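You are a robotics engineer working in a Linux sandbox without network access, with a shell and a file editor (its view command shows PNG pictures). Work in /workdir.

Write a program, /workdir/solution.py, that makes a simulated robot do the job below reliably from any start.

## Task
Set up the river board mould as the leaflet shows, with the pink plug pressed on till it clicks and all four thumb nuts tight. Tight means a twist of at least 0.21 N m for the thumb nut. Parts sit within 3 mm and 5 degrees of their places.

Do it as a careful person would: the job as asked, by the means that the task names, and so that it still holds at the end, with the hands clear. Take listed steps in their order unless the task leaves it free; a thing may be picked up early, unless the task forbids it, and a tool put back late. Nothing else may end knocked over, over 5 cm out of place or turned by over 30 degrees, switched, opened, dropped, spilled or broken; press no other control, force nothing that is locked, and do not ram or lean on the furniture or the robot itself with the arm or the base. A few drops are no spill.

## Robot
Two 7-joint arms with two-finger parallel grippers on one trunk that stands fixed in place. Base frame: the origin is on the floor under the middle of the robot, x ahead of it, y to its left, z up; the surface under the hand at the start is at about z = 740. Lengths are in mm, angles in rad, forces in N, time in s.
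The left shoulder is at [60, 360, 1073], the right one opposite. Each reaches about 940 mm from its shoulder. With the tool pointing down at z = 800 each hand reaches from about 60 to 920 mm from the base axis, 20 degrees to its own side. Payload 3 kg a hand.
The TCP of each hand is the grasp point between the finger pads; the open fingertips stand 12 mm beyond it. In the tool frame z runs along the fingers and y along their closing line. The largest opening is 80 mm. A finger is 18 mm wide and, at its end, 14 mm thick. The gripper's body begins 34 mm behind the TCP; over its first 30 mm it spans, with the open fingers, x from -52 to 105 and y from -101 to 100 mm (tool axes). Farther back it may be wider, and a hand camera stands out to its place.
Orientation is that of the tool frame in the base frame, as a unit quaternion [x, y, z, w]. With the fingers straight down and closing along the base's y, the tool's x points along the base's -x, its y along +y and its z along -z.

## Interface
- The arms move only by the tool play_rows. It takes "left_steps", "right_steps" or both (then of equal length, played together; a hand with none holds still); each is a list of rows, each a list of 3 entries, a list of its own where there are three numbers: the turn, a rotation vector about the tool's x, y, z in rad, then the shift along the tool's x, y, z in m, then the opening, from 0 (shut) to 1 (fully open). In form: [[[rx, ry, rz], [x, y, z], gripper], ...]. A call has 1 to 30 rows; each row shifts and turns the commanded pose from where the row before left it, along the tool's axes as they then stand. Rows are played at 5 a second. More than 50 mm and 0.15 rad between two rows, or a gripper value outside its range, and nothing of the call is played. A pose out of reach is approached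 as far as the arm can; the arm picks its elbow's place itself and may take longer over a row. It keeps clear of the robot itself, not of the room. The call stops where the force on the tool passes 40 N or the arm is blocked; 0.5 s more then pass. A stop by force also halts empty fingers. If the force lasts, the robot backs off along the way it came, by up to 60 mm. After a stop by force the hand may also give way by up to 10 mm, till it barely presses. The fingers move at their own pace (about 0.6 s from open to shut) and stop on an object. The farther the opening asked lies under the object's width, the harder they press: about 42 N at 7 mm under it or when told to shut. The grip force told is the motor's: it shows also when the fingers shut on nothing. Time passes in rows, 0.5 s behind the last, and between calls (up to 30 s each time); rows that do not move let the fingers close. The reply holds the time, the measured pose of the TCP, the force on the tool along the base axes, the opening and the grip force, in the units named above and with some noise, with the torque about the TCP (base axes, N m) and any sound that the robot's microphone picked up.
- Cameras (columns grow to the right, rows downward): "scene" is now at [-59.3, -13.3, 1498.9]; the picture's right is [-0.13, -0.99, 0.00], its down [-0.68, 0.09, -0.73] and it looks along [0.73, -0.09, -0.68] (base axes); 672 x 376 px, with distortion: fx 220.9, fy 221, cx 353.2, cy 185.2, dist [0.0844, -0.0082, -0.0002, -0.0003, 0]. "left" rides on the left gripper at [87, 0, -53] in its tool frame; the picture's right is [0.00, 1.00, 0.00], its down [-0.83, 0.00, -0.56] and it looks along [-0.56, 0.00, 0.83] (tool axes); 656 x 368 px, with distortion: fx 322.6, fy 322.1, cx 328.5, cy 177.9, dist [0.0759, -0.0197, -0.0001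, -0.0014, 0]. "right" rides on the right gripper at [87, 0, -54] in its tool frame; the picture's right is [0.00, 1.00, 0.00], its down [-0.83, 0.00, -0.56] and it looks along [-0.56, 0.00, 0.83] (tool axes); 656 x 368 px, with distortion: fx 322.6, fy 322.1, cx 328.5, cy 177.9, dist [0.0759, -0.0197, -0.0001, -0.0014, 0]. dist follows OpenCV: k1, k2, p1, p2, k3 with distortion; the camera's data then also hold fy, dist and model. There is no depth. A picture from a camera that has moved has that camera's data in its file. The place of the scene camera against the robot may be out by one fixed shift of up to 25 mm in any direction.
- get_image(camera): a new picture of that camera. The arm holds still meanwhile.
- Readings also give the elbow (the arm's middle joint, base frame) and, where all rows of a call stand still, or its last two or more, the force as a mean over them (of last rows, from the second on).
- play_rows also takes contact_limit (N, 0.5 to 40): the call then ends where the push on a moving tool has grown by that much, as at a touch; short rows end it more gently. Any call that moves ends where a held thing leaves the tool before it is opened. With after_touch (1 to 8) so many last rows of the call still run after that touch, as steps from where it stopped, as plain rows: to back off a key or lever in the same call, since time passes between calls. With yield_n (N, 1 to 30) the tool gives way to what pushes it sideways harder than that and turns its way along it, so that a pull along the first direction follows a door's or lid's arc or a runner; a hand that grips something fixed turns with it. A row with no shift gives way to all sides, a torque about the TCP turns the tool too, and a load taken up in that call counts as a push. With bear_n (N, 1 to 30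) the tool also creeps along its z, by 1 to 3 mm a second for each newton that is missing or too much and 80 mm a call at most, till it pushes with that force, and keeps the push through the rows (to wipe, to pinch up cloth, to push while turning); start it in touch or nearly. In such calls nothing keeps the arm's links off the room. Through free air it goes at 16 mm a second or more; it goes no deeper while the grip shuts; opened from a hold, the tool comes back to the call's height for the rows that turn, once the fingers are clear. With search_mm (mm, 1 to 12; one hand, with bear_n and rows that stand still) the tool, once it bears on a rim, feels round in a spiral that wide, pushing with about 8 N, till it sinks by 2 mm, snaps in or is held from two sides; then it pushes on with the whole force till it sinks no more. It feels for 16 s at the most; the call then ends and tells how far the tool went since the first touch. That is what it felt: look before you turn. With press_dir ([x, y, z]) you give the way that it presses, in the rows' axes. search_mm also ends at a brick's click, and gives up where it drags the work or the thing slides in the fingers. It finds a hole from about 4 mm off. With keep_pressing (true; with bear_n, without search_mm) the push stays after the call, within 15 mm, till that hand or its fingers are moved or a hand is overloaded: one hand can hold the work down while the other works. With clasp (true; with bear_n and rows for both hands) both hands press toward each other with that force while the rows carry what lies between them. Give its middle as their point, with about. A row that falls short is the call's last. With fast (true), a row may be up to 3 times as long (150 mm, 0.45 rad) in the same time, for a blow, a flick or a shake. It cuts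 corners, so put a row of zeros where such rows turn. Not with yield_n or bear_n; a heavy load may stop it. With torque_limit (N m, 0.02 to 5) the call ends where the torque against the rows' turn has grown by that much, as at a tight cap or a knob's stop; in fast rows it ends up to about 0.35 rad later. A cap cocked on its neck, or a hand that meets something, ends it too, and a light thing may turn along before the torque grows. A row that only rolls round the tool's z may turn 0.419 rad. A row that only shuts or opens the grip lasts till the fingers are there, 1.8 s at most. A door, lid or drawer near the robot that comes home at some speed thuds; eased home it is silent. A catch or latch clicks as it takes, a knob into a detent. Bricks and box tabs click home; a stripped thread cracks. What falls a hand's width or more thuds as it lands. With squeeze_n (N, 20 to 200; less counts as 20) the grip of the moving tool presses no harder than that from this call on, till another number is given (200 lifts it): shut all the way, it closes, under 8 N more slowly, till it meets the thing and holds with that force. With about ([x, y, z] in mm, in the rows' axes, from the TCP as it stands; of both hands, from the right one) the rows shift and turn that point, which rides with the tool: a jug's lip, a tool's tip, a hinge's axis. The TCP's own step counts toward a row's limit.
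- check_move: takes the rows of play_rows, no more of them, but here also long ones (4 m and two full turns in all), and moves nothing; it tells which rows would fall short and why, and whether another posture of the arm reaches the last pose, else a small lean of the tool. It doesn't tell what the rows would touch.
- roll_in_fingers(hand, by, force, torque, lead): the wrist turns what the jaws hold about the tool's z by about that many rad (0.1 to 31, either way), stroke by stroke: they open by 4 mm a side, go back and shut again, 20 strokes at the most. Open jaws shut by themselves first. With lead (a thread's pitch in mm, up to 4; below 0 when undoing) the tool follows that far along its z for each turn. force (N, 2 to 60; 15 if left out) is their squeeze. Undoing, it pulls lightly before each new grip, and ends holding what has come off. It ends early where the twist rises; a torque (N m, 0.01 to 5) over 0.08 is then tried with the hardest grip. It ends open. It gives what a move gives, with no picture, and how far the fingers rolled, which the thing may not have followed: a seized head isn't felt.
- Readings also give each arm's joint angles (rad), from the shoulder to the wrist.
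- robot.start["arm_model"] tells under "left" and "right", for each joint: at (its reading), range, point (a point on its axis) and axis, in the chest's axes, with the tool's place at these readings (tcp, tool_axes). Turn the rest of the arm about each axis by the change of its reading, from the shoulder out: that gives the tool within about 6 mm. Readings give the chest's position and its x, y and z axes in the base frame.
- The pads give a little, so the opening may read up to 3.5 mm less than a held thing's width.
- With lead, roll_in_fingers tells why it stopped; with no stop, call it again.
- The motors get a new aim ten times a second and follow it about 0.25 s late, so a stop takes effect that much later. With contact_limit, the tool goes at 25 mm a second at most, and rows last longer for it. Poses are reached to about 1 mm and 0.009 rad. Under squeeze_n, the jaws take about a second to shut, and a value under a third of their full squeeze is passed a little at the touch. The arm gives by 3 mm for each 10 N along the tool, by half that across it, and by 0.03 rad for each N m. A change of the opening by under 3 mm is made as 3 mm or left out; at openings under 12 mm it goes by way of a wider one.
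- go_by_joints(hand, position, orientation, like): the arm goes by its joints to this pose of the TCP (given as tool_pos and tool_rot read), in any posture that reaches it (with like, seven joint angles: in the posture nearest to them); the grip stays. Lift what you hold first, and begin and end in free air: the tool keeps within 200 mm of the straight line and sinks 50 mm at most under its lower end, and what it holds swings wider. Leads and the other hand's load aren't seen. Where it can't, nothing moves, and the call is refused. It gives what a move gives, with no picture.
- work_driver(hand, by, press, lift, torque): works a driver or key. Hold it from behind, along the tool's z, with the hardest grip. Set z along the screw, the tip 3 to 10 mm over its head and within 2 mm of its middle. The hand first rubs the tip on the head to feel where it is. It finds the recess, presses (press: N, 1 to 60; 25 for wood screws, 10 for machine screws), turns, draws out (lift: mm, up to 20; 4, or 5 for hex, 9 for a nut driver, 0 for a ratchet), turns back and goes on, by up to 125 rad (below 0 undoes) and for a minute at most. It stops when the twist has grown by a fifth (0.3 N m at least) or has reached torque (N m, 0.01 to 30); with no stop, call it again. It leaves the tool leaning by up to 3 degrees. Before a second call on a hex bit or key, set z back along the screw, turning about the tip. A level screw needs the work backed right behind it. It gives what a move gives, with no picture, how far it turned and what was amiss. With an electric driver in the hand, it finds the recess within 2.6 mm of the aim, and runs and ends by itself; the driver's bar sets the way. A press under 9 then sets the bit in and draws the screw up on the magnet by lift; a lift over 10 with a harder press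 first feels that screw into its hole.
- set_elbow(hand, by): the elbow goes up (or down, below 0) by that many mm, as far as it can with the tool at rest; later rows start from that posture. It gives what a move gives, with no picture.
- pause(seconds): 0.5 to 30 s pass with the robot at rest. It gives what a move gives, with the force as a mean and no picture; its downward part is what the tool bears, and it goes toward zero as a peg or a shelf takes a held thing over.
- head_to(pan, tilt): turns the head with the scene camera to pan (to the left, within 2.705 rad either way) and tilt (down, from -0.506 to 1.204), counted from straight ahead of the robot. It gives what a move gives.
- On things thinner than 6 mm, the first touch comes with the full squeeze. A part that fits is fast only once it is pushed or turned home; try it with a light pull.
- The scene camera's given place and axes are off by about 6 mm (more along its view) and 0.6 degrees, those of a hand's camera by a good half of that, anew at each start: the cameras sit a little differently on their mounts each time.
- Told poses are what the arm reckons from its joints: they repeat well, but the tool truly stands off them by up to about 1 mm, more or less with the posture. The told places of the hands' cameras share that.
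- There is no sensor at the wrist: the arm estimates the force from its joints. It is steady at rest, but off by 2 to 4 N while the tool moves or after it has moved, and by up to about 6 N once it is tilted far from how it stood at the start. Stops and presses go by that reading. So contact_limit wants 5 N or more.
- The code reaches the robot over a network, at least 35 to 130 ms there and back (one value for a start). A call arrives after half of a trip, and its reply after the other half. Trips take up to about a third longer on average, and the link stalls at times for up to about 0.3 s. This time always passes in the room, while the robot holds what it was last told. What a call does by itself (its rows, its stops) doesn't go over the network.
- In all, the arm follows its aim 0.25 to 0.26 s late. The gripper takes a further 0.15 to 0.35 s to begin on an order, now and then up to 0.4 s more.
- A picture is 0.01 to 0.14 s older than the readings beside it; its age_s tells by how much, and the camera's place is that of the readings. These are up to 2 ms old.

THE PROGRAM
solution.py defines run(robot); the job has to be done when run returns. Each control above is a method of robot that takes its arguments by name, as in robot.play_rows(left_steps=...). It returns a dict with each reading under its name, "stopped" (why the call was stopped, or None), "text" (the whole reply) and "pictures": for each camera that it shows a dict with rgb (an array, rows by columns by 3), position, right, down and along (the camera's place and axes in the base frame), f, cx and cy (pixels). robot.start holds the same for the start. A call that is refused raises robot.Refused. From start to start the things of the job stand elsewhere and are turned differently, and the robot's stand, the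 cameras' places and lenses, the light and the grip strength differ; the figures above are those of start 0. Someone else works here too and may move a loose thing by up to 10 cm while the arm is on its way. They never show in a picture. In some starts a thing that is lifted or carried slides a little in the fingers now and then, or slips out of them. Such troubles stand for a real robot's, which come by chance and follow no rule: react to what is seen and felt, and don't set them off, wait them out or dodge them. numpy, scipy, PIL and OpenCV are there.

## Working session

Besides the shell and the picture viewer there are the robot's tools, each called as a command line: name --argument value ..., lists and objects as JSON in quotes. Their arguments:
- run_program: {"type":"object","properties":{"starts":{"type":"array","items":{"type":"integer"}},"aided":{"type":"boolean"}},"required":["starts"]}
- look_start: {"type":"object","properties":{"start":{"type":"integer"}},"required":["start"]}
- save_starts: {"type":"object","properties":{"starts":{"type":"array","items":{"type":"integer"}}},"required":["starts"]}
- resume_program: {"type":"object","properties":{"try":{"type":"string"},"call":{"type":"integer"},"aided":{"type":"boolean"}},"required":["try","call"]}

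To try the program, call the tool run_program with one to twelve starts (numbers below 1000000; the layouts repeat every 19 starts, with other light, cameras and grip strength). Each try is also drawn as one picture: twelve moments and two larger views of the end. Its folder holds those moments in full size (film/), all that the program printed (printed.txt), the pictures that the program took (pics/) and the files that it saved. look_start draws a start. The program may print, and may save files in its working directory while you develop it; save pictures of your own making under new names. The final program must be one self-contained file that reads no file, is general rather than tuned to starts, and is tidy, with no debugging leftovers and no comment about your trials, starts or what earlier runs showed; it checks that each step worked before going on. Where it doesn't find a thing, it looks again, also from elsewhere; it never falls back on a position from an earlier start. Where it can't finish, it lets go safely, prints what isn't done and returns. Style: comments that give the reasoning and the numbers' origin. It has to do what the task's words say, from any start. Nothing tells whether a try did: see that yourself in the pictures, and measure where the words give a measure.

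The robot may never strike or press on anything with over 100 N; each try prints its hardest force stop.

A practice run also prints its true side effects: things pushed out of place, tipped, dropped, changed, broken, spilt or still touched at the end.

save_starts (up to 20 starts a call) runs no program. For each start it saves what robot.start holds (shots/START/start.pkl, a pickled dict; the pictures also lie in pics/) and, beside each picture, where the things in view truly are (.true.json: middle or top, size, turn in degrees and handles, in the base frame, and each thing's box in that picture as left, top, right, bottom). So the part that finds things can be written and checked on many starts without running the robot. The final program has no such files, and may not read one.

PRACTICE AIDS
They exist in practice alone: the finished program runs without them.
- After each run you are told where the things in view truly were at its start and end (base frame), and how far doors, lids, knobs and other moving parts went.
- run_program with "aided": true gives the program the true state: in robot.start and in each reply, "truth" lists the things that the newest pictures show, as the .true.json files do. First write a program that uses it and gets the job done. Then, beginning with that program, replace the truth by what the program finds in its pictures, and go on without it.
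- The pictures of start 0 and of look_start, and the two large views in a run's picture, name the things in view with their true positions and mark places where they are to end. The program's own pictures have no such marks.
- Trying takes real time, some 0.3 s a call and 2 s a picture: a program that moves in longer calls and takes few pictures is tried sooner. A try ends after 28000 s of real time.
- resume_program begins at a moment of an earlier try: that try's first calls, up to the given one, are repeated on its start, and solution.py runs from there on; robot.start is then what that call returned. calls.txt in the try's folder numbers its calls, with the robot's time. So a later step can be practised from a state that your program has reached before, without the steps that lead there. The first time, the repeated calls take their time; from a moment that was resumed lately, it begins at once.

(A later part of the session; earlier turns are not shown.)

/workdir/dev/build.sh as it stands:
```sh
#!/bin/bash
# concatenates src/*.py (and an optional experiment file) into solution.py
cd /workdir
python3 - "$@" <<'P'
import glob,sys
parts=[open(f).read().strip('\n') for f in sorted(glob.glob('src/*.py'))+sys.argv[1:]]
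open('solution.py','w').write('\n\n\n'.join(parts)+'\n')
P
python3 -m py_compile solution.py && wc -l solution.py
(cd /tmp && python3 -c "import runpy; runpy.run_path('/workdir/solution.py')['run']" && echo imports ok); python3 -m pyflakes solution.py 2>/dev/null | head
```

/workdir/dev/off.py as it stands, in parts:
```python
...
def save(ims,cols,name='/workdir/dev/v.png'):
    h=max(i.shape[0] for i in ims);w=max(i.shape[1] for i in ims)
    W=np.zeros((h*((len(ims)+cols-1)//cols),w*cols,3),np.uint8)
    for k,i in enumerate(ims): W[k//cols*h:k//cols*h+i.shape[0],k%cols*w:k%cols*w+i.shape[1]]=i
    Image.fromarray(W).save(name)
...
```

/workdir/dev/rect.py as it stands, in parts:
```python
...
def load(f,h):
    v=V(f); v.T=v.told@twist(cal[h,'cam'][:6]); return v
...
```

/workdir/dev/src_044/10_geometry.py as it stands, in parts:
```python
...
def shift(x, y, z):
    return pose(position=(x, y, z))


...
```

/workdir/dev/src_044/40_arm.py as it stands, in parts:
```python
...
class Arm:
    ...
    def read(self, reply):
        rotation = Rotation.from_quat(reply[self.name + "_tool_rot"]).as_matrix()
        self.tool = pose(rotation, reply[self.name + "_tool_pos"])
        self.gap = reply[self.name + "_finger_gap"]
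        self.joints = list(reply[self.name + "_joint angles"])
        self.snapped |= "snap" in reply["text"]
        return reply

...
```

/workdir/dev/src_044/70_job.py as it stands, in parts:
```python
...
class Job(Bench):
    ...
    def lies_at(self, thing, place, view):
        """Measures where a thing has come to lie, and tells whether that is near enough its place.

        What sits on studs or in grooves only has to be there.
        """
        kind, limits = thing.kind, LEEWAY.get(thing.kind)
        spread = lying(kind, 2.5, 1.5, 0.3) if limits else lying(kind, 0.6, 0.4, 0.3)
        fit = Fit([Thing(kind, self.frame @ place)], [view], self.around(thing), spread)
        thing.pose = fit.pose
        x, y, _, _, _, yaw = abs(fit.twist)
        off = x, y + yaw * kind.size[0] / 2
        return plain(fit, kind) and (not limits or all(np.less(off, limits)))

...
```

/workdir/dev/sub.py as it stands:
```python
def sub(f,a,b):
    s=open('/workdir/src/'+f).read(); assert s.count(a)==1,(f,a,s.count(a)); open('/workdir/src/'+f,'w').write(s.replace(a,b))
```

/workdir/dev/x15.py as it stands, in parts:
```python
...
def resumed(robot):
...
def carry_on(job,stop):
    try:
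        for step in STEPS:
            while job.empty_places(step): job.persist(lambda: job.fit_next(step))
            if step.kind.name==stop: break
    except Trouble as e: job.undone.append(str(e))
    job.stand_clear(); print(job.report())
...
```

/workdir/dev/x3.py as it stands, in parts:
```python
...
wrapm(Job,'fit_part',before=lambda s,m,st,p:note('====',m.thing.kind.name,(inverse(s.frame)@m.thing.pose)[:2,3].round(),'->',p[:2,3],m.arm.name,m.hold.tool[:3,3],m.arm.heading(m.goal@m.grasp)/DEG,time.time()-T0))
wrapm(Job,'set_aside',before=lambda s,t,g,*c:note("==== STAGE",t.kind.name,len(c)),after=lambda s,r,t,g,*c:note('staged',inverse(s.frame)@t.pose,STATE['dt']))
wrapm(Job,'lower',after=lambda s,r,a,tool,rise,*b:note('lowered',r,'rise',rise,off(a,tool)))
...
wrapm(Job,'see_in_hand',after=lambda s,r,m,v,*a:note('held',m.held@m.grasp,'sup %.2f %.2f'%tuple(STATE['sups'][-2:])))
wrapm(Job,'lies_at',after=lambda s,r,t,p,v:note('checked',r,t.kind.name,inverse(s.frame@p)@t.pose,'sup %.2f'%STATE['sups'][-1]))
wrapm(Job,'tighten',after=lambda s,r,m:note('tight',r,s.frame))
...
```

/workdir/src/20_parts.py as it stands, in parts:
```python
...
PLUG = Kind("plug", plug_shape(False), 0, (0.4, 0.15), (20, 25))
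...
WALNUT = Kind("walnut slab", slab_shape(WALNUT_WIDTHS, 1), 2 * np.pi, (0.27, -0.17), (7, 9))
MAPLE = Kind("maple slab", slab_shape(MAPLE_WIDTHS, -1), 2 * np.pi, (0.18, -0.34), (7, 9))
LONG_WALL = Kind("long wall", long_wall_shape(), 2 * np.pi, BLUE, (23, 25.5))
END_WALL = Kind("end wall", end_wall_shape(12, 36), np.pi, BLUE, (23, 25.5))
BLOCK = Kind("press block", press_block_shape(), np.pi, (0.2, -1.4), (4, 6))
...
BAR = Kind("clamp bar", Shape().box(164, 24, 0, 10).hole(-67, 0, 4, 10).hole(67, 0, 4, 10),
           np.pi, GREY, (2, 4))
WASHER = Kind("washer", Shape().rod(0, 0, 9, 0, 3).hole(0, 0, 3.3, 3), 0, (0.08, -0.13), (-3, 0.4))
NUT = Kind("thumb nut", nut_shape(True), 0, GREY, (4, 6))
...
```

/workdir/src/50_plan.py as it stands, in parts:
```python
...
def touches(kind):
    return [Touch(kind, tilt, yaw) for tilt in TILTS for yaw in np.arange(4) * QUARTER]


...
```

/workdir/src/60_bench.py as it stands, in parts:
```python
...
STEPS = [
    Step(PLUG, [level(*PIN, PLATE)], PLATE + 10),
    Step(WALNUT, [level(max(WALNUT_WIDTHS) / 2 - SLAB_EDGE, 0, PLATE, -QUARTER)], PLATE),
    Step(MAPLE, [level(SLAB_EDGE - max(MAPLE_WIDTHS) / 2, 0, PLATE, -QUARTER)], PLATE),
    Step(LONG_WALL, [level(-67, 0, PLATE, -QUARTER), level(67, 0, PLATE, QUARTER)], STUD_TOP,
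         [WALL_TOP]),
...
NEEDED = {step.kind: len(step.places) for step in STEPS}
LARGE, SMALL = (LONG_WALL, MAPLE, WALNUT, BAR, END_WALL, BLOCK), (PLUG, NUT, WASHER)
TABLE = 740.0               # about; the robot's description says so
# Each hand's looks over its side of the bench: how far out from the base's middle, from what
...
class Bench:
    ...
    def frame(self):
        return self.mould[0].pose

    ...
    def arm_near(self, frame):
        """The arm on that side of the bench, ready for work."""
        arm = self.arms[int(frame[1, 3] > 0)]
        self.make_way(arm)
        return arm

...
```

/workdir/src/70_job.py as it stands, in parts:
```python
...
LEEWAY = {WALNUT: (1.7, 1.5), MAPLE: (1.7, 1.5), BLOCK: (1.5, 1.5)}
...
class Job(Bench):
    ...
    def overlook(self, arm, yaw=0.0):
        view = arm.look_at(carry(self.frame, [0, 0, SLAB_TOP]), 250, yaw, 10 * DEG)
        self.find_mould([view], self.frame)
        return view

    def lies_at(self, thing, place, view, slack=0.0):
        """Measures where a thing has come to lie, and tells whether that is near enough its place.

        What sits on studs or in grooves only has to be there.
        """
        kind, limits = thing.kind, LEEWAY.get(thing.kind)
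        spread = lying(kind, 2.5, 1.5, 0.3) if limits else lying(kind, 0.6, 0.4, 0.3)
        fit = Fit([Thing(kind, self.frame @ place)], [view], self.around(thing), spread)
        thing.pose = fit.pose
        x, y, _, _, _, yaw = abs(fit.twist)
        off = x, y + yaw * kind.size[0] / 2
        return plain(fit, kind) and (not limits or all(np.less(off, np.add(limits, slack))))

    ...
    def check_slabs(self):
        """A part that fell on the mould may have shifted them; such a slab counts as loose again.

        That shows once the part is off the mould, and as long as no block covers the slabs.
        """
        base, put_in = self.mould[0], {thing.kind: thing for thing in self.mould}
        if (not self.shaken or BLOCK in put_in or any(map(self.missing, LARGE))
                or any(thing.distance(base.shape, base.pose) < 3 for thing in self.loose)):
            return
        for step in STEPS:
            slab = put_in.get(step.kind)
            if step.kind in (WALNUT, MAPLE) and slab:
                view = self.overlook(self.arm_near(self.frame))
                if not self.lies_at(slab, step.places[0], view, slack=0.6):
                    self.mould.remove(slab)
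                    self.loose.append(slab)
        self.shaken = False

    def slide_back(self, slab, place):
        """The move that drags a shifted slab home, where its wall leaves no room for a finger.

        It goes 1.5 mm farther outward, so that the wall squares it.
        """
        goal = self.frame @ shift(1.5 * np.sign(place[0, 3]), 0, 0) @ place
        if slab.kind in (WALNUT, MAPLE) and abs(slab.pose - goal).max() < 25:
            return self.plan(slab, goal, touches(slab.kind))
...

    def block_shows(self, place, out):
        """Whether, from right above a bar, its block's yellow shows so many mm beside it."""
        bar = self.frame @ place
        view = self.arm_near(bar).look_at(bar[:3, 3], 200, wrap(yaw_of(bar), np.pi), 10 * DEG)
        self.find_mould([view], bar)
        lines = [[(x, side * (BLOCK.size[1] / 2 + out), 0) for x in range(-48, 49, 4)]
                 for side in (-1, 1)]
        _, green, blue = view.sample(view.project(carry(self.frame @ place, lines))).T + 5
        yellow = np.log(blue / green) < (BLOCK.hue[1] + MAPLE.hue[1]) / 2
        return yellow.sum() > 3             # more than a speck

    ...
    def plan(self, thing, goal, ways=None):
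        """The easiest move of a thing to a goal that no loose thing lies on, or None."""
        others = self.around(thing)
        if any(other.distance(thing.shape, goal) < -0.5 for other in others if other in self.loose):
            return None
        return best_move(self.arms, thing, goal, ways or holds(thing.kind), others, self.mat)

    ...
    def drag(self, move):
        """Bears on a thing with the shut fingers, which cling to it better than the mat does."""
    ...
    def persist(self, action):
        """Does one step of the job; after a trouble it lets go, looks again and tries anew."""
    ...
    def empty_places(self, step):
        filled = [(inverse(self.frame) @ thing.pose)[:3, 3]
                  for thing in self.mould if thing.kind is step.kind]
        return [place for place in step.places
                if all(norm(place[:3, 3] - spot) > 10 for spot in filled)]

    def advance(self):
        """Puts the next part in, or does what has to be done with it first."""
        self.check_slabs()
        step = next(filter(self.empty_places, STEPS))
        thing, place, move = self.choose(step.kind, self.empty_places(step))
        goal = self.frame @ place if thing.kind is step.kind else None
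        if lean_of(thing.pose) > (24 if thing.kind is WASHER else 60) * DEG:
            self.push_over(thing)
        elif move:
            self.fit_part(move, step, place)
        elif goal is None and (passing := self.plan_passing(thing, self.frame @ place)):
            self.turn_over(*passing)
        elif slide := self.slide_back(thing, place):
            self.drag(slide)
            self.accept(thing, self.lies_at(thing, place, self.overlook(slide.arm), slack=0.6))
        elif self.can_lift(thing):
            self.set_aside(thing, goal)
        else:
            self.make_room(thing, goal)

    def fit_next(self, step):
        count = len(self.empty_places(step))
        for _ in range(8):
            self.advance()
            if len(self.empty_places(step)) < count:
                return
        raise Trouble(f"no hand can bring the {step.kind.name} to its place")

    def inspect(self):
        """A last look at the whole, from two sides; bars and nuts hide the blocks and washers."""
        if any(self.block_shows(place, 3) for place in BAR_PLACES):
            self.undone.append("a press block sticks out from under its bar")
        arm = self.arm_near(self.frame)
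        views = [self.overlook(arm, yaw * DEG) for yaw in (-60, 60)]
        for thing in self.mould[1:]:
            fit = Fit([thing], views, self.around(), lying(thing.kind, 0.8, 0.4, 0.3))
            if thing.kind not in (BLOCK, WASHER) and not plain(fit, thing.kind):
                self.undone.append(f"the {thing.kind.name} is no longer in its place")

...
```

```bash
cd /workdir; sed -i "s/after=lambda s,r,t,p,v:note('checked'/after=lambda s,r,t,p,v,**k:note('checked'/; s/before=lambda s,t,g,\*c:note(\"==== STAGE\"/before=lambda s,t,*c:note(\"==== STAGE\"/; s/after=lambda s,r,t,g,\*c:note('staged'/after=lambda s,r,t,*c:note('staged'/" dev/x3.py; grep -n "set_aside" dev/x3.py | cut -c1-200; dev/build.sh dev/log.py dev/x3.py dev/x15.py
```

```text
7:wrapm(Job,'set_aside',before=lambda s,t,*c:note("==== STAGE",t.kind.name,len(c)),after=lambda s,r,t,*c:note('staged',inverse(s.frame)@t.pose,STATE['dt']))
2144 solution.py
imports ok
```

resume_program --try "044_start87" --call 153

```text
start 87: the program ran to its end; ended at 929 s after 270 calls; force stops 0; side effects: none; picture: runs/047_start87/film.png
truly, at the start (base frame, mm): mould base middle [716.0, -136.0, 792.0], turned -94.0 degrees; long wall middle [773.0, 46.0, 770.0], turned 176.0 degrees; end wall middle [851.0, 170.0, 770.0], turned -94.0 degrees; walnut slab middle [752.0, 110.0, 762.0], turned -4.0 degrees; press block middle [702.0, 180.0, 760.0], turned -94.0 degrees; clamp bar middle [830.0, 227.0, 765.0], turned -94.0 degrees; long wall middle [749.0, -325.0, 770.0], turned -4.0 degrees; end wall middle [810.0, -458.0, 770.0], turned -94.0 degrees; maple slab middle [720.0, -387.0, 762.0], turned 176.0 degrees; press block middle [660.0, -449.0, 760.0], turned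 -94.0 degrees; clamp bar middle [782.0, -512.0, 765.0], turned -94.0 degrees; thick washer middle [799.0, 287.0, 761.0], turned -94.0 degrees; thick washer middle [864.0, 283.0, 761.0], turned -94.0 degrees; thick washer middle [743.0, -567.0, 761.0], turned -94.0 degrees; thick washer middle [808.0, -571.0, 761.0], turned -94.0 degrees; thumb nut middle [703.0, 237.0, 760.0], turned -4.0 degrees
truly, at the end (base frame, mm): mould base middle [716.0, -136.0, 792.0], turned -94.0 degrees; long wall middle [737.0, -398.0, 770.0], turned 176.0 degrees; end wall middle [852.0, 170.0, 770.0], turned -94.0 degrees; walnut slab middle [681.0, -133.0, 782.0], turned -94.0 degrees; press block middle [702.0, 180.0, 760.0], turned -94.0 degrees; clamp bar middle [830.0, 227.0, 765.0], turned -94.0 degrees; long wall middle [783.0, -141.0, 790.0], turned 86.0 degrees; end wall middle [810.0, -458.0, 770.0], turned -94.0 degrees; maple slab middle [752.0, -139.0, 782.0], turned 86.0 degrees; press block middle [661.0, -448.0, 760.0], turned -94.0 degrees; clamp bar middle [782.0, -512.0, 765.0], turned -94.0 degrees; thick washer middle [799.0, 287.0, 761.0], turned -94.0 degrees; thick washer middle [864.0, 283.0, 761.0], turned -94.0 degrees; thick washer middle [743.0, -567.0, 761.0], turned -94.0 degrees; thick washer middle [808.0, -571.0, 761.0], turned -94.0 degrees; thumb nut middle [703.0, 237.0, 760.0], turned -4.0 degrees
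Trying again: the maple slab lies off its place.
Trying again: the maple slab lies off its place.
Trying again: the maple slab lies off its place.
Trying again: the maple slab lies off its place.
Trying again: the maple slab lies off its place.
Trying again: the maple slab lies off its place.
Not done: the maple slab lies off its place; 1 x maple slab not put in; 1 x long wall not put in; 2 x end wall not put in; 2 x press block not put in; 2 x clamp bar not put in; 4 x washer not put in; 4 x thumb nut not put in.
```

```bash
cd /workdir; grep -n "^# \(====\|checked\|TROUBLE\|stock\)\|find_mould " runs/047_start87/log.txt | cut -c1-150 | sed -n '1,60p'; sed -n '/==== DRAG/,/TROUBLE/p' runs/047_start87/log.txt | head -22 | cut -c1-170
```

```text
34:# stock 178s [ 716.32 -136.83  751.51    0.     -0.     -3.95] {} [-0.53  4.24 -0.04 -0.09 -0.33 -0.03] [-0.85  1.35 -1.54  0.18  0.37  0.2 ]
36:# ==== PASS long wall 90.0 [  1.42 126.8   22.17  -6.09   5.94  89.9 ] left 25 0.0 -30 0.0 [  40. -260.    0.    0.    0.    0.]
84:# stock 30s [ 716.4  -136.41  751.51   -0.     -0.     -4.11] {} [-0.53  4.24 -0.04 -0.09 -0.33 -0.03] [-0.85  1.35 -1.54  0.18  0.37  0.2 ]
88:  fit 6 find_mould mould base 5 sup 0.90 [ 0.17 -0.79  0.5   0.02 -0.01 -0.09] 0.4s
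90:# checked False walnut slab [ 1.22 -1.05  0.21 -0.01 -0.    1.17] sup 0.99
93:  fit 8 find_mould mould base 4 sup 0.96 [-0.22  0.45  0.46  0.01 -0.01  0.01] 0.2s
95:# checked False maple slab [ 0.2   1.44  0.1   0.01  0.   -0.52] sup 1.00
96:# ==== walnut slab [-36.  -2.] -> [-35.   0.] right [15.   -0.01 19.  ] [85.81  0.   -0.  ] 257.74
115:  fit 16 find_mould mould base 3 sup 0.98 [-0.14 -0.54  0.09  0.   -0.    0.33] 0.2s
121:  fit 19 find_mould mould base 3 sup 0.96 [ 0.06 -0.04  0.01  0.   -0.    0.12] 0.3s
132:  fit 20 find_mould mould base 3 sup 0.97 [-0.    0.47  0.11  0.01 -0.01 -0.3 ] 0.2s
134:# checked True walnut slab [-0.48  0.01  0.09 -0.01  0.    0.13] sup 1.00
135:# ==== DRAG maple slab [ 35.71  -0.45  20.1    0.01  -0.   -90.66] [ 35.7   0.   20.   -0.    0.  -90. ] right [-4.05 -0.    0.  ]
149:  fit 24 find_mould mould base 4 sup 0.97 [ 0.09 -0.08  0.4   0.01 -0.01 -0.1 ] 0.3s
151:# checked False maple slab [ 0.12  1.83  0.1   0.    0.   -0.44] sup 1.00
167:# stock 16s [ 716.16 -136.66  751.51   -0.      0.     -3.83] {} [-0.53  4.24 -0.04 -0.09 -0.33 -0.03] [-0.85  1.35 -1.54  0.18  0.37  0.2 ]
169:# ==== DRAG maple slab [ 35.89  -0.36  20.61  -0.    -0.01 -90.7 ] [ 35.7  -0.   20.    0.    0.  -90. ] right [-3.83 -0.    0.  ]
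183:  fit 28 find_mould mould base 4 sup 0.96 [ 0.06  0.05  0.18  0.02 -0.   -0.25] 0.3s
185:# checked False maple slab [ 0.09  1.82  0.01  0.    0.   -0.44] sup 1.00
202:# stock 17s [ 716.57 -136.5   751.51    0.      0.     -3.92] {} [-0.53  4.24 -0.04 -0.09 -0.33 -0.03] [-0.85  1.35 -1.54  0.18  0.37  0.2 ]
204:# ==== DRAG maple slab [ 35.39  -0.33  20.19  -0.01  -0.01 -90.46] [ 35.7   0.   20.    0.    0.  -90. ] right [-3.92 -0.    0.  ]
218:  fit 32 find_mould mould base 4 sup 0.97 [-0.38 -0.18  0.07  0.01 -0.   -0.17] 0.2s
220:# checked False maple slab [-0.1   1.76 -0.01  0.    0.   -0.38] sup 1.00
236:# stock 17s [ 715.9  -136.64  751.51    0.     -0.     -3.98] {} [-0.53  4.24 -0.04 -0.09 -0.33 -0.03] [-0.85  1.35 -1.54  0.18  0.37  0.2 ]
238:# ==== DRAG maple slab [ 35.88   0.04  21.01   0.01  -0.   -90.49] [ 35.7  -0.   20.   -0.    0.  -90. ] right [-3.98  0.   -0.  ]
252:  fit 36 find_mould mould base 4 sup 0.98 [ 0.19 -0.03  0.26  0.02 -0.   -0.17] 0.2s
254:# checked False maple slab [-0.12  1.83  0.07  0.    0.   -0.39] sup 1.00
270:# stock 20s [ 716.1  -136.64  751.51   -0.     -0.     -4.01] {} [-0.53  4.24 -0.04 -0.09 -0.33 -0.03] [-0.85  1.35 -1.54  0.18  0.37  0.2 ]
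272:# ==== DRAG maple slab [ 35.89  -0.07  20.36   0.    -0.   -90.47] [ 35.7  -0.   20.    0.    0.  -90. ] right [-4.01 -0.   -0.  ]
286:  fit 40 find_mould mould base 4 sup 0.98 [ 0.37  0.07  0.02  0.01 -0.01  0.04] 0.3s
288:# checked False maple slab [-0.09  1.84 -0.05  0.    0.   -0.41] sup 1.00
305:# stock 21s [ 716.24 -136.9   751.51    0.     -0.     -3.84] {} [-0.53  4.24 -0.04 -0.09 -0.33 -0.03] [-0.85  1.35 -1.54  0.18  0.37  0.2 ]
307:# ==== DRAG maple slab [ 35.95  -0.01  20.55  -0.    -0.01 -90.6 ] [ 35.7   0.   20.    0.   -0.  -90. ] right [-3.84  0.   -0.  ]
321:  fit 44 find_mould mould base 4 sup 0.97 [ 0.28  0.41 -0.09  0.02 -0.01 -0.17] 0.2s
323:# checked False maple slab [-0.07  1.82 -0.07  0.    0.   -0.38] sup 1.00
340:# stock 20s [ 716.37 -136.61  751.51    0.      0.     -3.94] {} [-0.53  4.24 -0.04 -0.09 -0.33 -0.03] [-0.85  1.35 -1.54  0.18  0.37  0.2 ]
342:# ==== DRAG maple slab [ 35.62   0.    20.58   0.01   0.01 -90.49] [ 35.7  -0.   20.    0.   -0.  -90. ] right [-3.94  0.   -0.  ]
357:  fit 48 find_mould mould base 4 sup 0.97 [ 0.2  -0.01  0.3   0.01 -0.01 -0.15] 0.2s
359:# checked False maple slab [-0.08  1.95  0.1   0.    0.   -0.37] sup 1.00
# ==== DRAG maple slab [ 35.71  -0.45  20.1    0.01  -0.   -90.66] [ 35.7   0.   20.   -0.    0.  -90. ] right [-4.05 -0.    0.  ]
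98 play {right: 5} t 579.8 [ 750.7 -139.9  886.4] F [-0.6  0.5 -2.6] J [ 0.3  0.8 -0. ]  gap 0.0 22.0  
99 image right
  fit 22 approach maple slab 1 sup 0.99 [ 0.01 -0.24  0.16  0.   -0.    0.05] 0.1s
100 play {right: 4} t 581.3 [ 751.  -139.9  834.2] F [-0.7  0.1 -1.9] J [ 0.3  0.8 -0. ]  gap 0.0 22.3  
101 image right
  fit 23 approach maple slab 1 sup 1.00 [ 0.17 -0.24  0.35  0.01 -0.    0.04] 0.1s
102 play {right: 19, contact_limit: 6} t 585.8 [ 751.7 -139.8  804.7] F [ 0.1  1.4 -0.8] J [ 0.3  0.9 -0. ]  gap 0.0 21.6 stopped in row 19 (right hand): TOUCH 
103 play {right: 4, bear_n: 6} t 587.1 [ 751.7 -139.8  804.7] F [-3.6 -0.1  6.5] J [ 0.3  0.9 -0. ]  gap 0.0 21.9  
104 play {right: 1, bear_n: 6} t 587.9 [ 751.7 -139.8  804.7] F [-3.5 -0.1  6.5] J [ 0.3  0.9 -0. ]  gap 0.0 22.3  
105 play {right: 8} t 590.0 [ 752.5 -139.2  882.6] F [-0.4  0.2 -1.5] J [ 0.3  0.8 -0. ]  gap 0.0 21.8  
106 play {right: 5} t 591.6 [ 686.4 -134.1  946.2] F [-0.2  0.7 -0.4] J [0.3 0.6 0. ]  gap 0.0 22.0  
107 play {right: 3} t 592.7 [ 685.3 -134.2  950.6] F [ 0.4  1.3 -0.9] J [0.3 0.6 0. ]  gap 0.0 22.1  
108 image right
  fit 24 find_mould mould base 4 sup 0.97 [ 0.09 -0.08  0.4   0.01 -0.01 -0.1 ] 0.3s
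  fit 25 lies_at maple slab 1 sup 1.00 [ 0.12  1.83  0.1   0.    0.   -0.44] 0.1s
# checked False maple slab [ 0.12  1.83  0.1   0.    0.   -0.44] sup 1.00
109 play {right: 10} t 595.8 [ 596.9 -401.4  975.7] F [ 0.6  0.6 -1. ] J [ 0.1  0.2 -0.1]  gap 80.1 0.0  
110 image right
111 play {right: 15} t 599.4 [ 633.3 -492.5  976.5] F [-0.7  1.4 -2.9] J [-0.1  0.2 -0.1]  gap 80.1 0.1  
112 image right
113 play {right: 13} t 602.6 [ 652.5 -283.2  982.6] F [-1.4  0.9 -0.4] J [0.  0.1 0.1]  gap 80.1 0.1  
```

```bash
cd /workdir; cat > /tmp/e.py <<'E'
exec(open('/workdir/dev/sub.py').read())
sub('70_job.py','''    def lies_at(self, thing, place, view, slack=0.0):''','''    def toward_wall(self, thing, place, by):
        """A slab's place moved toward its long wall; None as long as that wall is not on."""
        side = np.sign(place[0, 3])
        walled = thing.kind in SLABS and any(
            wall.kind is LONG_WALL and (inverse(self.frame) @ wall.pose)[0, 3] * side > 0
            for wall in self.mould)
        return shift(side * by, 0, 0) @ place if walled else None

    def lies_at(self, thing, place, view):''')
sub('70_job.py','all(np.less(off, np.add(limits, slack))))','all(np.less(off, limits)))')
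sub('70_job.py','''        What sits on studs or in grooves only has to be there.
        """
        kind, limits = thing.kind, LEEWAY.get(thing.kind)
''','''        What sits on studs or in grooves only has to be there. Once a slab's wall is on, the slab
        may lie right against it.
        """
        kind, limits = thing.kind, LEEWAY.get(thing.kind)
        if (by_wall := self.toward_wall(thing, place, 1)) is not None:
            place, limits = by_wall, np.add(limits, 0.6)
''')
a=open('/workdir/src/70_job.py').read(); i=a.index('        for step in STEPS:\n            slab = put_in'); j=a.index('    def block_shows(')
a=a[:i]+'''        for step in STEPS:
            slab = step.kind in SLABS and put_in.get(step.kind)
            if slab and not self.lies_at(slab, *step.places, self.overlook(self.arm_near(base.pose))):
                self.mould.remove(slab)
                self.loose.append(slab)
        self.shaken = False

    def slide_back(self, slab, place):
        """The move that drags a shifted slab home, where its wall leaves no room for a finger.

        It goes on till the wall squares the slab.
        """
        goal = self.toward_wall(slab, place, 2.5)
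        return goal is not None and self.plan(slab, self.frame @ goal, touches(slab.kind))

'''+a[j:]
open('/workdir/src/70_job.py','w').write(a)
sub('70_job.py','self.overlook(slide.arm), slack=0.6))','self.overlook(slide.arm)))')
sub('70_job.py','''            if slab and not self.lies_at(slab, *step.places, self.overlook(self.arm_near(base.pose))):
''','''            if slab and not self.lies_at(slab, *step.places, self.overlook(arm)):
''')
sub('70_job.py','''            return
        for step in STEPS:
            slab =''','''            return
        arm = self.arm_near(self.frame)
        for step in STEPS:
            slab =''')
sub('60_bench.py','''LARGE, SMALL = (LONG_WALL, MAPLE, WALNUT, BAR, END_WALL, BLOCK), (PLUG, NUT, WASHER)
''','''SLABS = (MAPLE, WALNUT)
LARGE, SMALL = (LONG_WALL, *SLABS, BAR, END_WALL, BLOCK), (PLUG, NUT, WASHER)
''')
E
python3 /tmp/e.py; awk 'length>100' src/*.py; sed -n '/def check_slabs/,/def block_shows/p' src/70_job.py
cat > dev/x16.py <<'E'
# 87 again; then the maple slab is shoved inward and lengthwise on purpose, to try the drag back
def _run(robot):
    job,stop=resumed(robot); step=STEPS[3]
    try:
        while job.empty_places(step): job.persist(lambda: job.fit_next(step))
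        slab=next(t for t in job.mould if t.kind is MAPLE); job.mould.remove(slab); job.loose.append(slab)
        job.drag(job.plan(slab,job.frame@shift(-5,6,0)@STEPS[2].places[0],touches(MAPLE)))
        job.loose.remove(slab); job.mould.append(slab); job.shaken=True
    except Trouble as e: job.undone.append(str(e))
    carry_on(job,stop)
E
dev/build.sh dev/log.py dev/x3.py dev/x15.py dev/x16.py
```

```text
    def check_slabs(self):
        """A part that fell on the mould may have shifted them; such a slab counts as loose again.

        That shows once the part is off the mould, and as long as no block covers the slabs.
        """
        base, put_in = self.mould[0], {thing.kind: thing for thing in self.mould}
        if (not self.shaken or BLOCK in put_in or any(map(self.missing, LARGE))
                or any(thing.distance(base.shape, base.pose) < 3 for thing in self.loose)):
            return
        arm = self.arm_near(self.frame)
        for step in STEPS:
            slab = step.kind in SLABS and put_in.get(step.kind)
            if slab and not self.lies_at(slab, *step.places, self.overlook(arm)):
                self.mould.remove(slab)
                self.loose.append(slab)
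        self.shaken = False

    def slide_back(self, slab, place):
        """The move that drags a shifted slab home, where its wall leaves no room for a finger.

        It goes on till the wall squares the slab.
        """
        goal = self.toward_wall(slab, place, 2.5)
        return goal is not None and self.plan(slab, self.frame @ goal, touches(slab.kind))

    def block_shows(self, place, out):
2165 solution.py
imports ok
```

resume_program --try "044_start87" --call 153

```text
start 87: the program crashed; ended at 541 s after 73 calls; force stops 0; side effects: none; picture: runs/048_start87/film.png
truly, at the start (base frame, mm): mould base middle [716.0, -136.0, 792.0], turned -94.0 degrees; long wall middle [773.0, 46.0, 770.0], turned 176.0 degrees; end wall middle [851.0, 170.0, 770.0], turned -94.0 degrees; walnut slab middle [752.0, 110.0, 762.0], turned -4.0 degrees; press block middle [702.0, 180.0, 760.0], turned -94.0 degrees; clamp bar middle [830.0, 227.0, 765.0], turned -94.0 degrees; long wall middle [749.0, -325.0, 770.0], turned -4.0 degrees; end wall middle [810.0, -458.0, 770.0], turned -94.0 degrees; maple slab middle [720.0, -387.0, 762.0], turned 176.0 degrees; press block middle [660.0, -449.0, 760.0], turned -94.0 degrees; clamp bar middle [782.0, -512.0, 765.0], turned -94.0 degrees; thick washer middle [799.0, 287.0, 761.0], turned -94.0 degrees; thick washer middle [864.0, 283.0, 761.0], turned -94.0 degrees; thick washer middle [743.0, -567.0, 761.0], turned -94.0 degrees; thick washer middle [808.0, -571.0, 761.0], turned -94.0 degrees; thumb nut middle [703.0, 237.0, 760.0], turned -4.0 degrees
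truly, at the end (base frame, mm): mould base middle [716.0, -136.0, 792.0], turned -94.0 degrees; long wall middle [739.0, -398.0, 770.0], turned 176.0 degrees; end wall middle [851.0, 170.0, 770.0], turned -94.0 degrees; walnut slab middle [680.0, -135.0, 782.0], turned -93.0 degrees; press block middle [702.0, 180.0, 760.0], turned -94.0 degrees; clamp bar middle [830.0, 227.0, 765.0], turned -94.0 degrees; long wall middle [783.0, -141.0, 790.0], turned 86.0 degrees; end wall middle [810.0, -458.0, 770.0], turned -94.0 degrees; maple slab middle [751.0, -139.0, 782.0], turned 85.0 degrees; press block middle [660.0, -448.0, 760.0], turned -94.0 degrees; clamp bar middle [782.0, -512.0, 765.0], turned -94.0 degrees; thick washer middle [799.0, 287.0, 761.0], turned -94.0 degrees; thick washer middle [864.0, 283.0, 761.0], turned -94.0 degrees; thumb nut middle [703.0, 237.0, 760.0], turned -4.0 degrees; thumb nut middle [729.0, 295.0, 760.0], turned -4.0 degrees; thumb nut middle [654.0, -505.0, 760.0], turned -4.0 degrees
Traceback (most recent call last):
  File "solution.py", line 2117, in run
    try: _run(Logged(robot))
         ~~~~^^^^^^^^^^^^^^^
  File "solution.py", line 2160, in _run
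    while job.empty_places(step): job.persist(lambda: job.fit_next(step))
                                  ~~~~~~~~~~~^^^^^^^^^^^^^^^^^^^^^^^^^^^^
  File "solution.py", line 1956, in persist
    return action()
  File "solution.py", line 2160, in <lambda>
    while job.empty_places(step): job.persist(lambda: job.fit_next(step))
                                                      ~~~~~~~~~~~~^^^^^^
  File "solution.py", line 1992, in fit_next
    self.advance()
    ~~~~~~~~~~~~^^
  File "solution.py", line 1971, in advance
    self.check_slabs()
    ~~~~~~~~~~~~~~~~^^
  File "solution.py", line 1692, in check_slabs
    if slab and not self.lies_at(slab, *step.places, self.overlook(arm)):
                    ~~~~~~~~~~~~^^^^^^^^^^^^^^^^^^^^^^^^^^^^^^^^^^^^^^^^
  File "solution.py", line 2087, in g
    try: r=f(s,*a,**k)
           ~^^^^^^^^^^
  File "solution.py", line 1638, in lies_at
    spread = lying(kind, 2.5, 1.5, 0.3) if limits else lying(kind, 0.6, 0.4, 0.3)
                                           ^^^^^^
ValueError: The truth value of an array with more than one element is ambiguous. Use a.any() or a.all()
```

```bash
cd /workdir; cat > /tmp/e.py <<'E'
exec(open('/workdir/dev/sub.py').read())
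sub('70_job.py','place, limits = by_wall, np.add(limits, 0.6)','place, limits = by_wall, [limit + 0.6 for limit in limits]')
E
python3 /tmp/e.py; dev/build.sh dev/log.py dev/x3.py dev/x15.py dev/x16.py
```

```text
2165 solution.py
imports ok
```

resume_program --try "044_start87" --call 153

```text
start 87: the program ran to its end; ended at 769 s after 199 calls; force stops 0; side effects: none; picture: runs/049_start87/film.png
truly, at the start (base frame, mm): mould base middle [716.0, -136.0, 792.0], turned -94.0 degrees; long wall middle [773.0, 46.0, 770.0], turned 176.0 degrees; end wall middle [851.0, 170.0, 770.0], turned -94.0 degrees; walnut slab middle [752.0, 110.0, 762.0], turned -4.0 degrees; press block middle [702.0, 180.0, 760.0], turned -94.0 degrees; clamp bar middle [830.0, 227.0, 765.0], turned -94.0 degrees; long wall middle [749.0, -325.0, 770.0], turned -4.0 degrees; end wall middle [810.0, -458.0, 770.0], turned -94.0 degrees; maple slab middle [720.0, -387.0, 762.0], turned 176.0 degrees; press block middle [660.0, -449.0, 760.0], turned -94.0 degrees; clamp bar middle [782.0, -512.0, 765.0], turned -94.0 degrees; thick washer middle [799.0, 287.0, 761.0], turned -94.0 degrees; thick washer middle [864.0, 283.0, 761.0], turned -94.0 degrees; thick washer middle [743.0, -567.0, 761.0], turned -94.0 degrees; thick washer middle [808.0, -571.0, 761.0], turned -94.0 degrees; thumb nut middle [703.0, 237.0, 760.0], turned -4.0 degrees
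truly, at the end (base frame, mm): mould base middle [716.0, -136.0, 792.0], turned -94.0 degrees; long wall middle [649.0, -132.0, 790.0], turned 86.0 degrees; end wall middle [724.0, -21.0, 790.0], turned -94.0 degrees; walnut slab middle [681.0, -133.0, 782.0], turned -94.0 degrees; press block middle [702.0, 180.0, 760.0], turned -94.0 degrees; clamp bar middle [830.0, 227.0, 765.0], turned -94.0 degrees; long wall middle [783.0, -141.0, 790.0], turned 86.0 degrees; end wall middle [708.0, -252.0, 790.0], turned -94.0 degrees; maple slab middle [752.0, -137.0, 782.0], turned 86.0 degrees; press block middle [660.0, -448.0, 760.0], turned -94.0 degrees; clamp bar middle [782.0, -512.0, 765.0], turned -94.0 degrees; thick washer middle [743.0, -567.0, 761.0], turned -94.0 degrees; thumb nut middle [703.0, 237.0, 760.0], turned -4.0 degrees; thumb nut middle [729.0, 295.0, 760.0], turned -4.0 degrees; thumb nut middle [654.0, -505.0, 760.0], turned -4.0 degrees; thumb nut middle [673.0, -566.0, 760.0], turned -4.0 degrees
Not done: 2 x press block not put in; 2 x clamp bar not put in; 4 x washer not put in; 4 x thumb nut not put in.
```

```bash
cd /workdir; grep -n "^# \(====\|checked\|TROUBLE\)" runs/049_start87/log.txt | cut -c1-130; cat dev/h14.py; cat > dev/i9.py <<'E'
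import glob,re,cv2,numpy as np
from PIL import Image
def pic(run,call):
    L=[l for l in open(f'/workdir/runs/{run}/log.txt') if re.match(r'\d+ image (left|right)',l)]
    fs=[f for f in sorted(glob.glob(f'/workdir/runs/{run}/pics/*t.png')) if '/000_' not in f]; fs=fs[len(fs)-len(L):]
    return np.array(Image.open(fs[[int(l.split()[0]) for l in L].index(call)]).convert('RGB'))
if __name__=='__main__':
    L=open('/workdir/runs/049_start87/log.txt').read(); i=L.index('==== long wall'); c=[int(x) for x in re.findall(r'\n(\d+) image',L[i:])[:2]]
    ims=[pic('045_start83',43),pic('045_start83',45),pic('049_start87',35),pic('049_start87',37),pic('049_start87',c[0]),pic('049_start87',c[1])]
    Image.fromarray(np.vstack([np.hstack(ims[k:k+2]) for k in (0,2,4)])).save('/workdir/dev/v.png')
E
python3 dev/i9.py; python3 -c "
import json;d=json.load(open('/workdir/shots/0/pics/000_right.true.json'));print([t for t in d['things'] if 'wall' in t['name']][:2], list(d))"
```

```text
36:# ==== PASS long wall 90.0 [  1.13 126.53  22.2   -6.19   5.89  89.99] left 25 0.0 -30 0.0 [  40. -260.    0.    0.    0.   -0.
90:# checked False walnut slab [ 1.3  -1.09  0.23 -0.01  0.    1.07] sup 0.99
95:# checked True maple slab [ 0.19  1.48  0.06  0.01  0.   -0.51] sup 1.00
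96:# ==== walnut slab [-36.  -1.] -> [-35.   0.] right [15.   -0.01 19.  ] [85.85 -0.   -0.  ] 273.68
132:# checked True walnut slab [-0.69  0.18  0.15 -0.01  0.    0.22] sup 0.99
133:# ==== long wall [  41. -259.] -> [-67.   0.] right [ 0.  0. 35.] [85.83  0.    0.  ] 292.64
175:# checked True long wall [ 0.62 -0.    0.27  0.   -0.   -0.2 ] sup 1.00
176:# ==== DRAG maple slab [ 35.68  -0.19  20.06   0.    -0.   -90.51] [ 29.2   6.   20.    0.   -0.  -90. ] right [-4.05  0.   -0
192:# checked True walnut slab [-0.65  0.18  0.07 -0.    0.    0.23] sup 1.00
197:# checked False maple slab [-5.15 -3.48  0.04  0.01  0.   -0.46] sup 1.00
198:# ==== DRAG maple slab [ 30.72   5.15  20.04   0.01  -0.01 -90.46] [ 36.7   0.   20.   -0.    0.  -90. ] right [-4.16  0.   -0
214:# checked True maple slab [-2.05  2.14 -0.04  0.   -0.   -0.01] sup 1.00
215:# ==== end wall [ 117. -314.] -> [   0. -116.] right [-25.   0.  35.] [-4.02  0.    0.  ] 347.79
261:# checked True end wall [ 0.11 -0.64  0.08  0.    0.    0.11] sup 1.00
262:# ==== end wall [113. 316.] -> [  0. 116.] left [-1.36  0.   34.59] [ -4.03  -0.   -15.  ] 374.83
308:# checked True end wall [ 0.35  0.47  0.08 -0.   -0.    0.19] sup 1.00
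# crops round a base-frame point in views given by call numbers: RUN cols "x,y,z:call,call" ...
__name__='x'; exec(open('/workdir/dev/f1.py').read())
run=sys.argv[1]; s,R,arms,V=scene(run); idx={r['id']:i for i,r in enumerate(R['views'])}; ims=[]
for a in sys.argv[3:]:
    P,calls=a.split(':')
    for c in calls.split(','):
        v=V[idx[int(c)]](); p=np.array(eval(P),float) if P else v.tool[:3,3]+[0,0,-8]; x,y=np.clip(v.project(p).astype(int),45,v.size-45)
        im=cv2.resize(np.clip(v.image,0,255).astype(np.uint8)[y-45:y+45,x-45:x+45],None,fx=2.6,fy=2.6,interpolation=cv2.INTER_CUBIC); cv2.putText(im,c,(2,14),0,.5,(255,255,0)); ims.append(im)
save(ims,int(sys.argv[2]))
[{'name': 'long wall', 'centre': [745.0, 75.0, 770.0], 'size': [280.0, 20.0, 36.0], 'yaw': -178.0, 'tilt': 0, 'foot_top_z': [752.0, 788.0], 'box': [528, 92, 648, 279]}, {'name': 'end wall', 'centre': [810.0, 206.0, 770.0], 'size': [12.0, 124.0, 36.0], 'yaw': -88.0, 'tilt': 0, 'foot_top_z': [752.0, 788.0], 'box': [618, 193, 675, 274]}] ['time_s', 'things']
```

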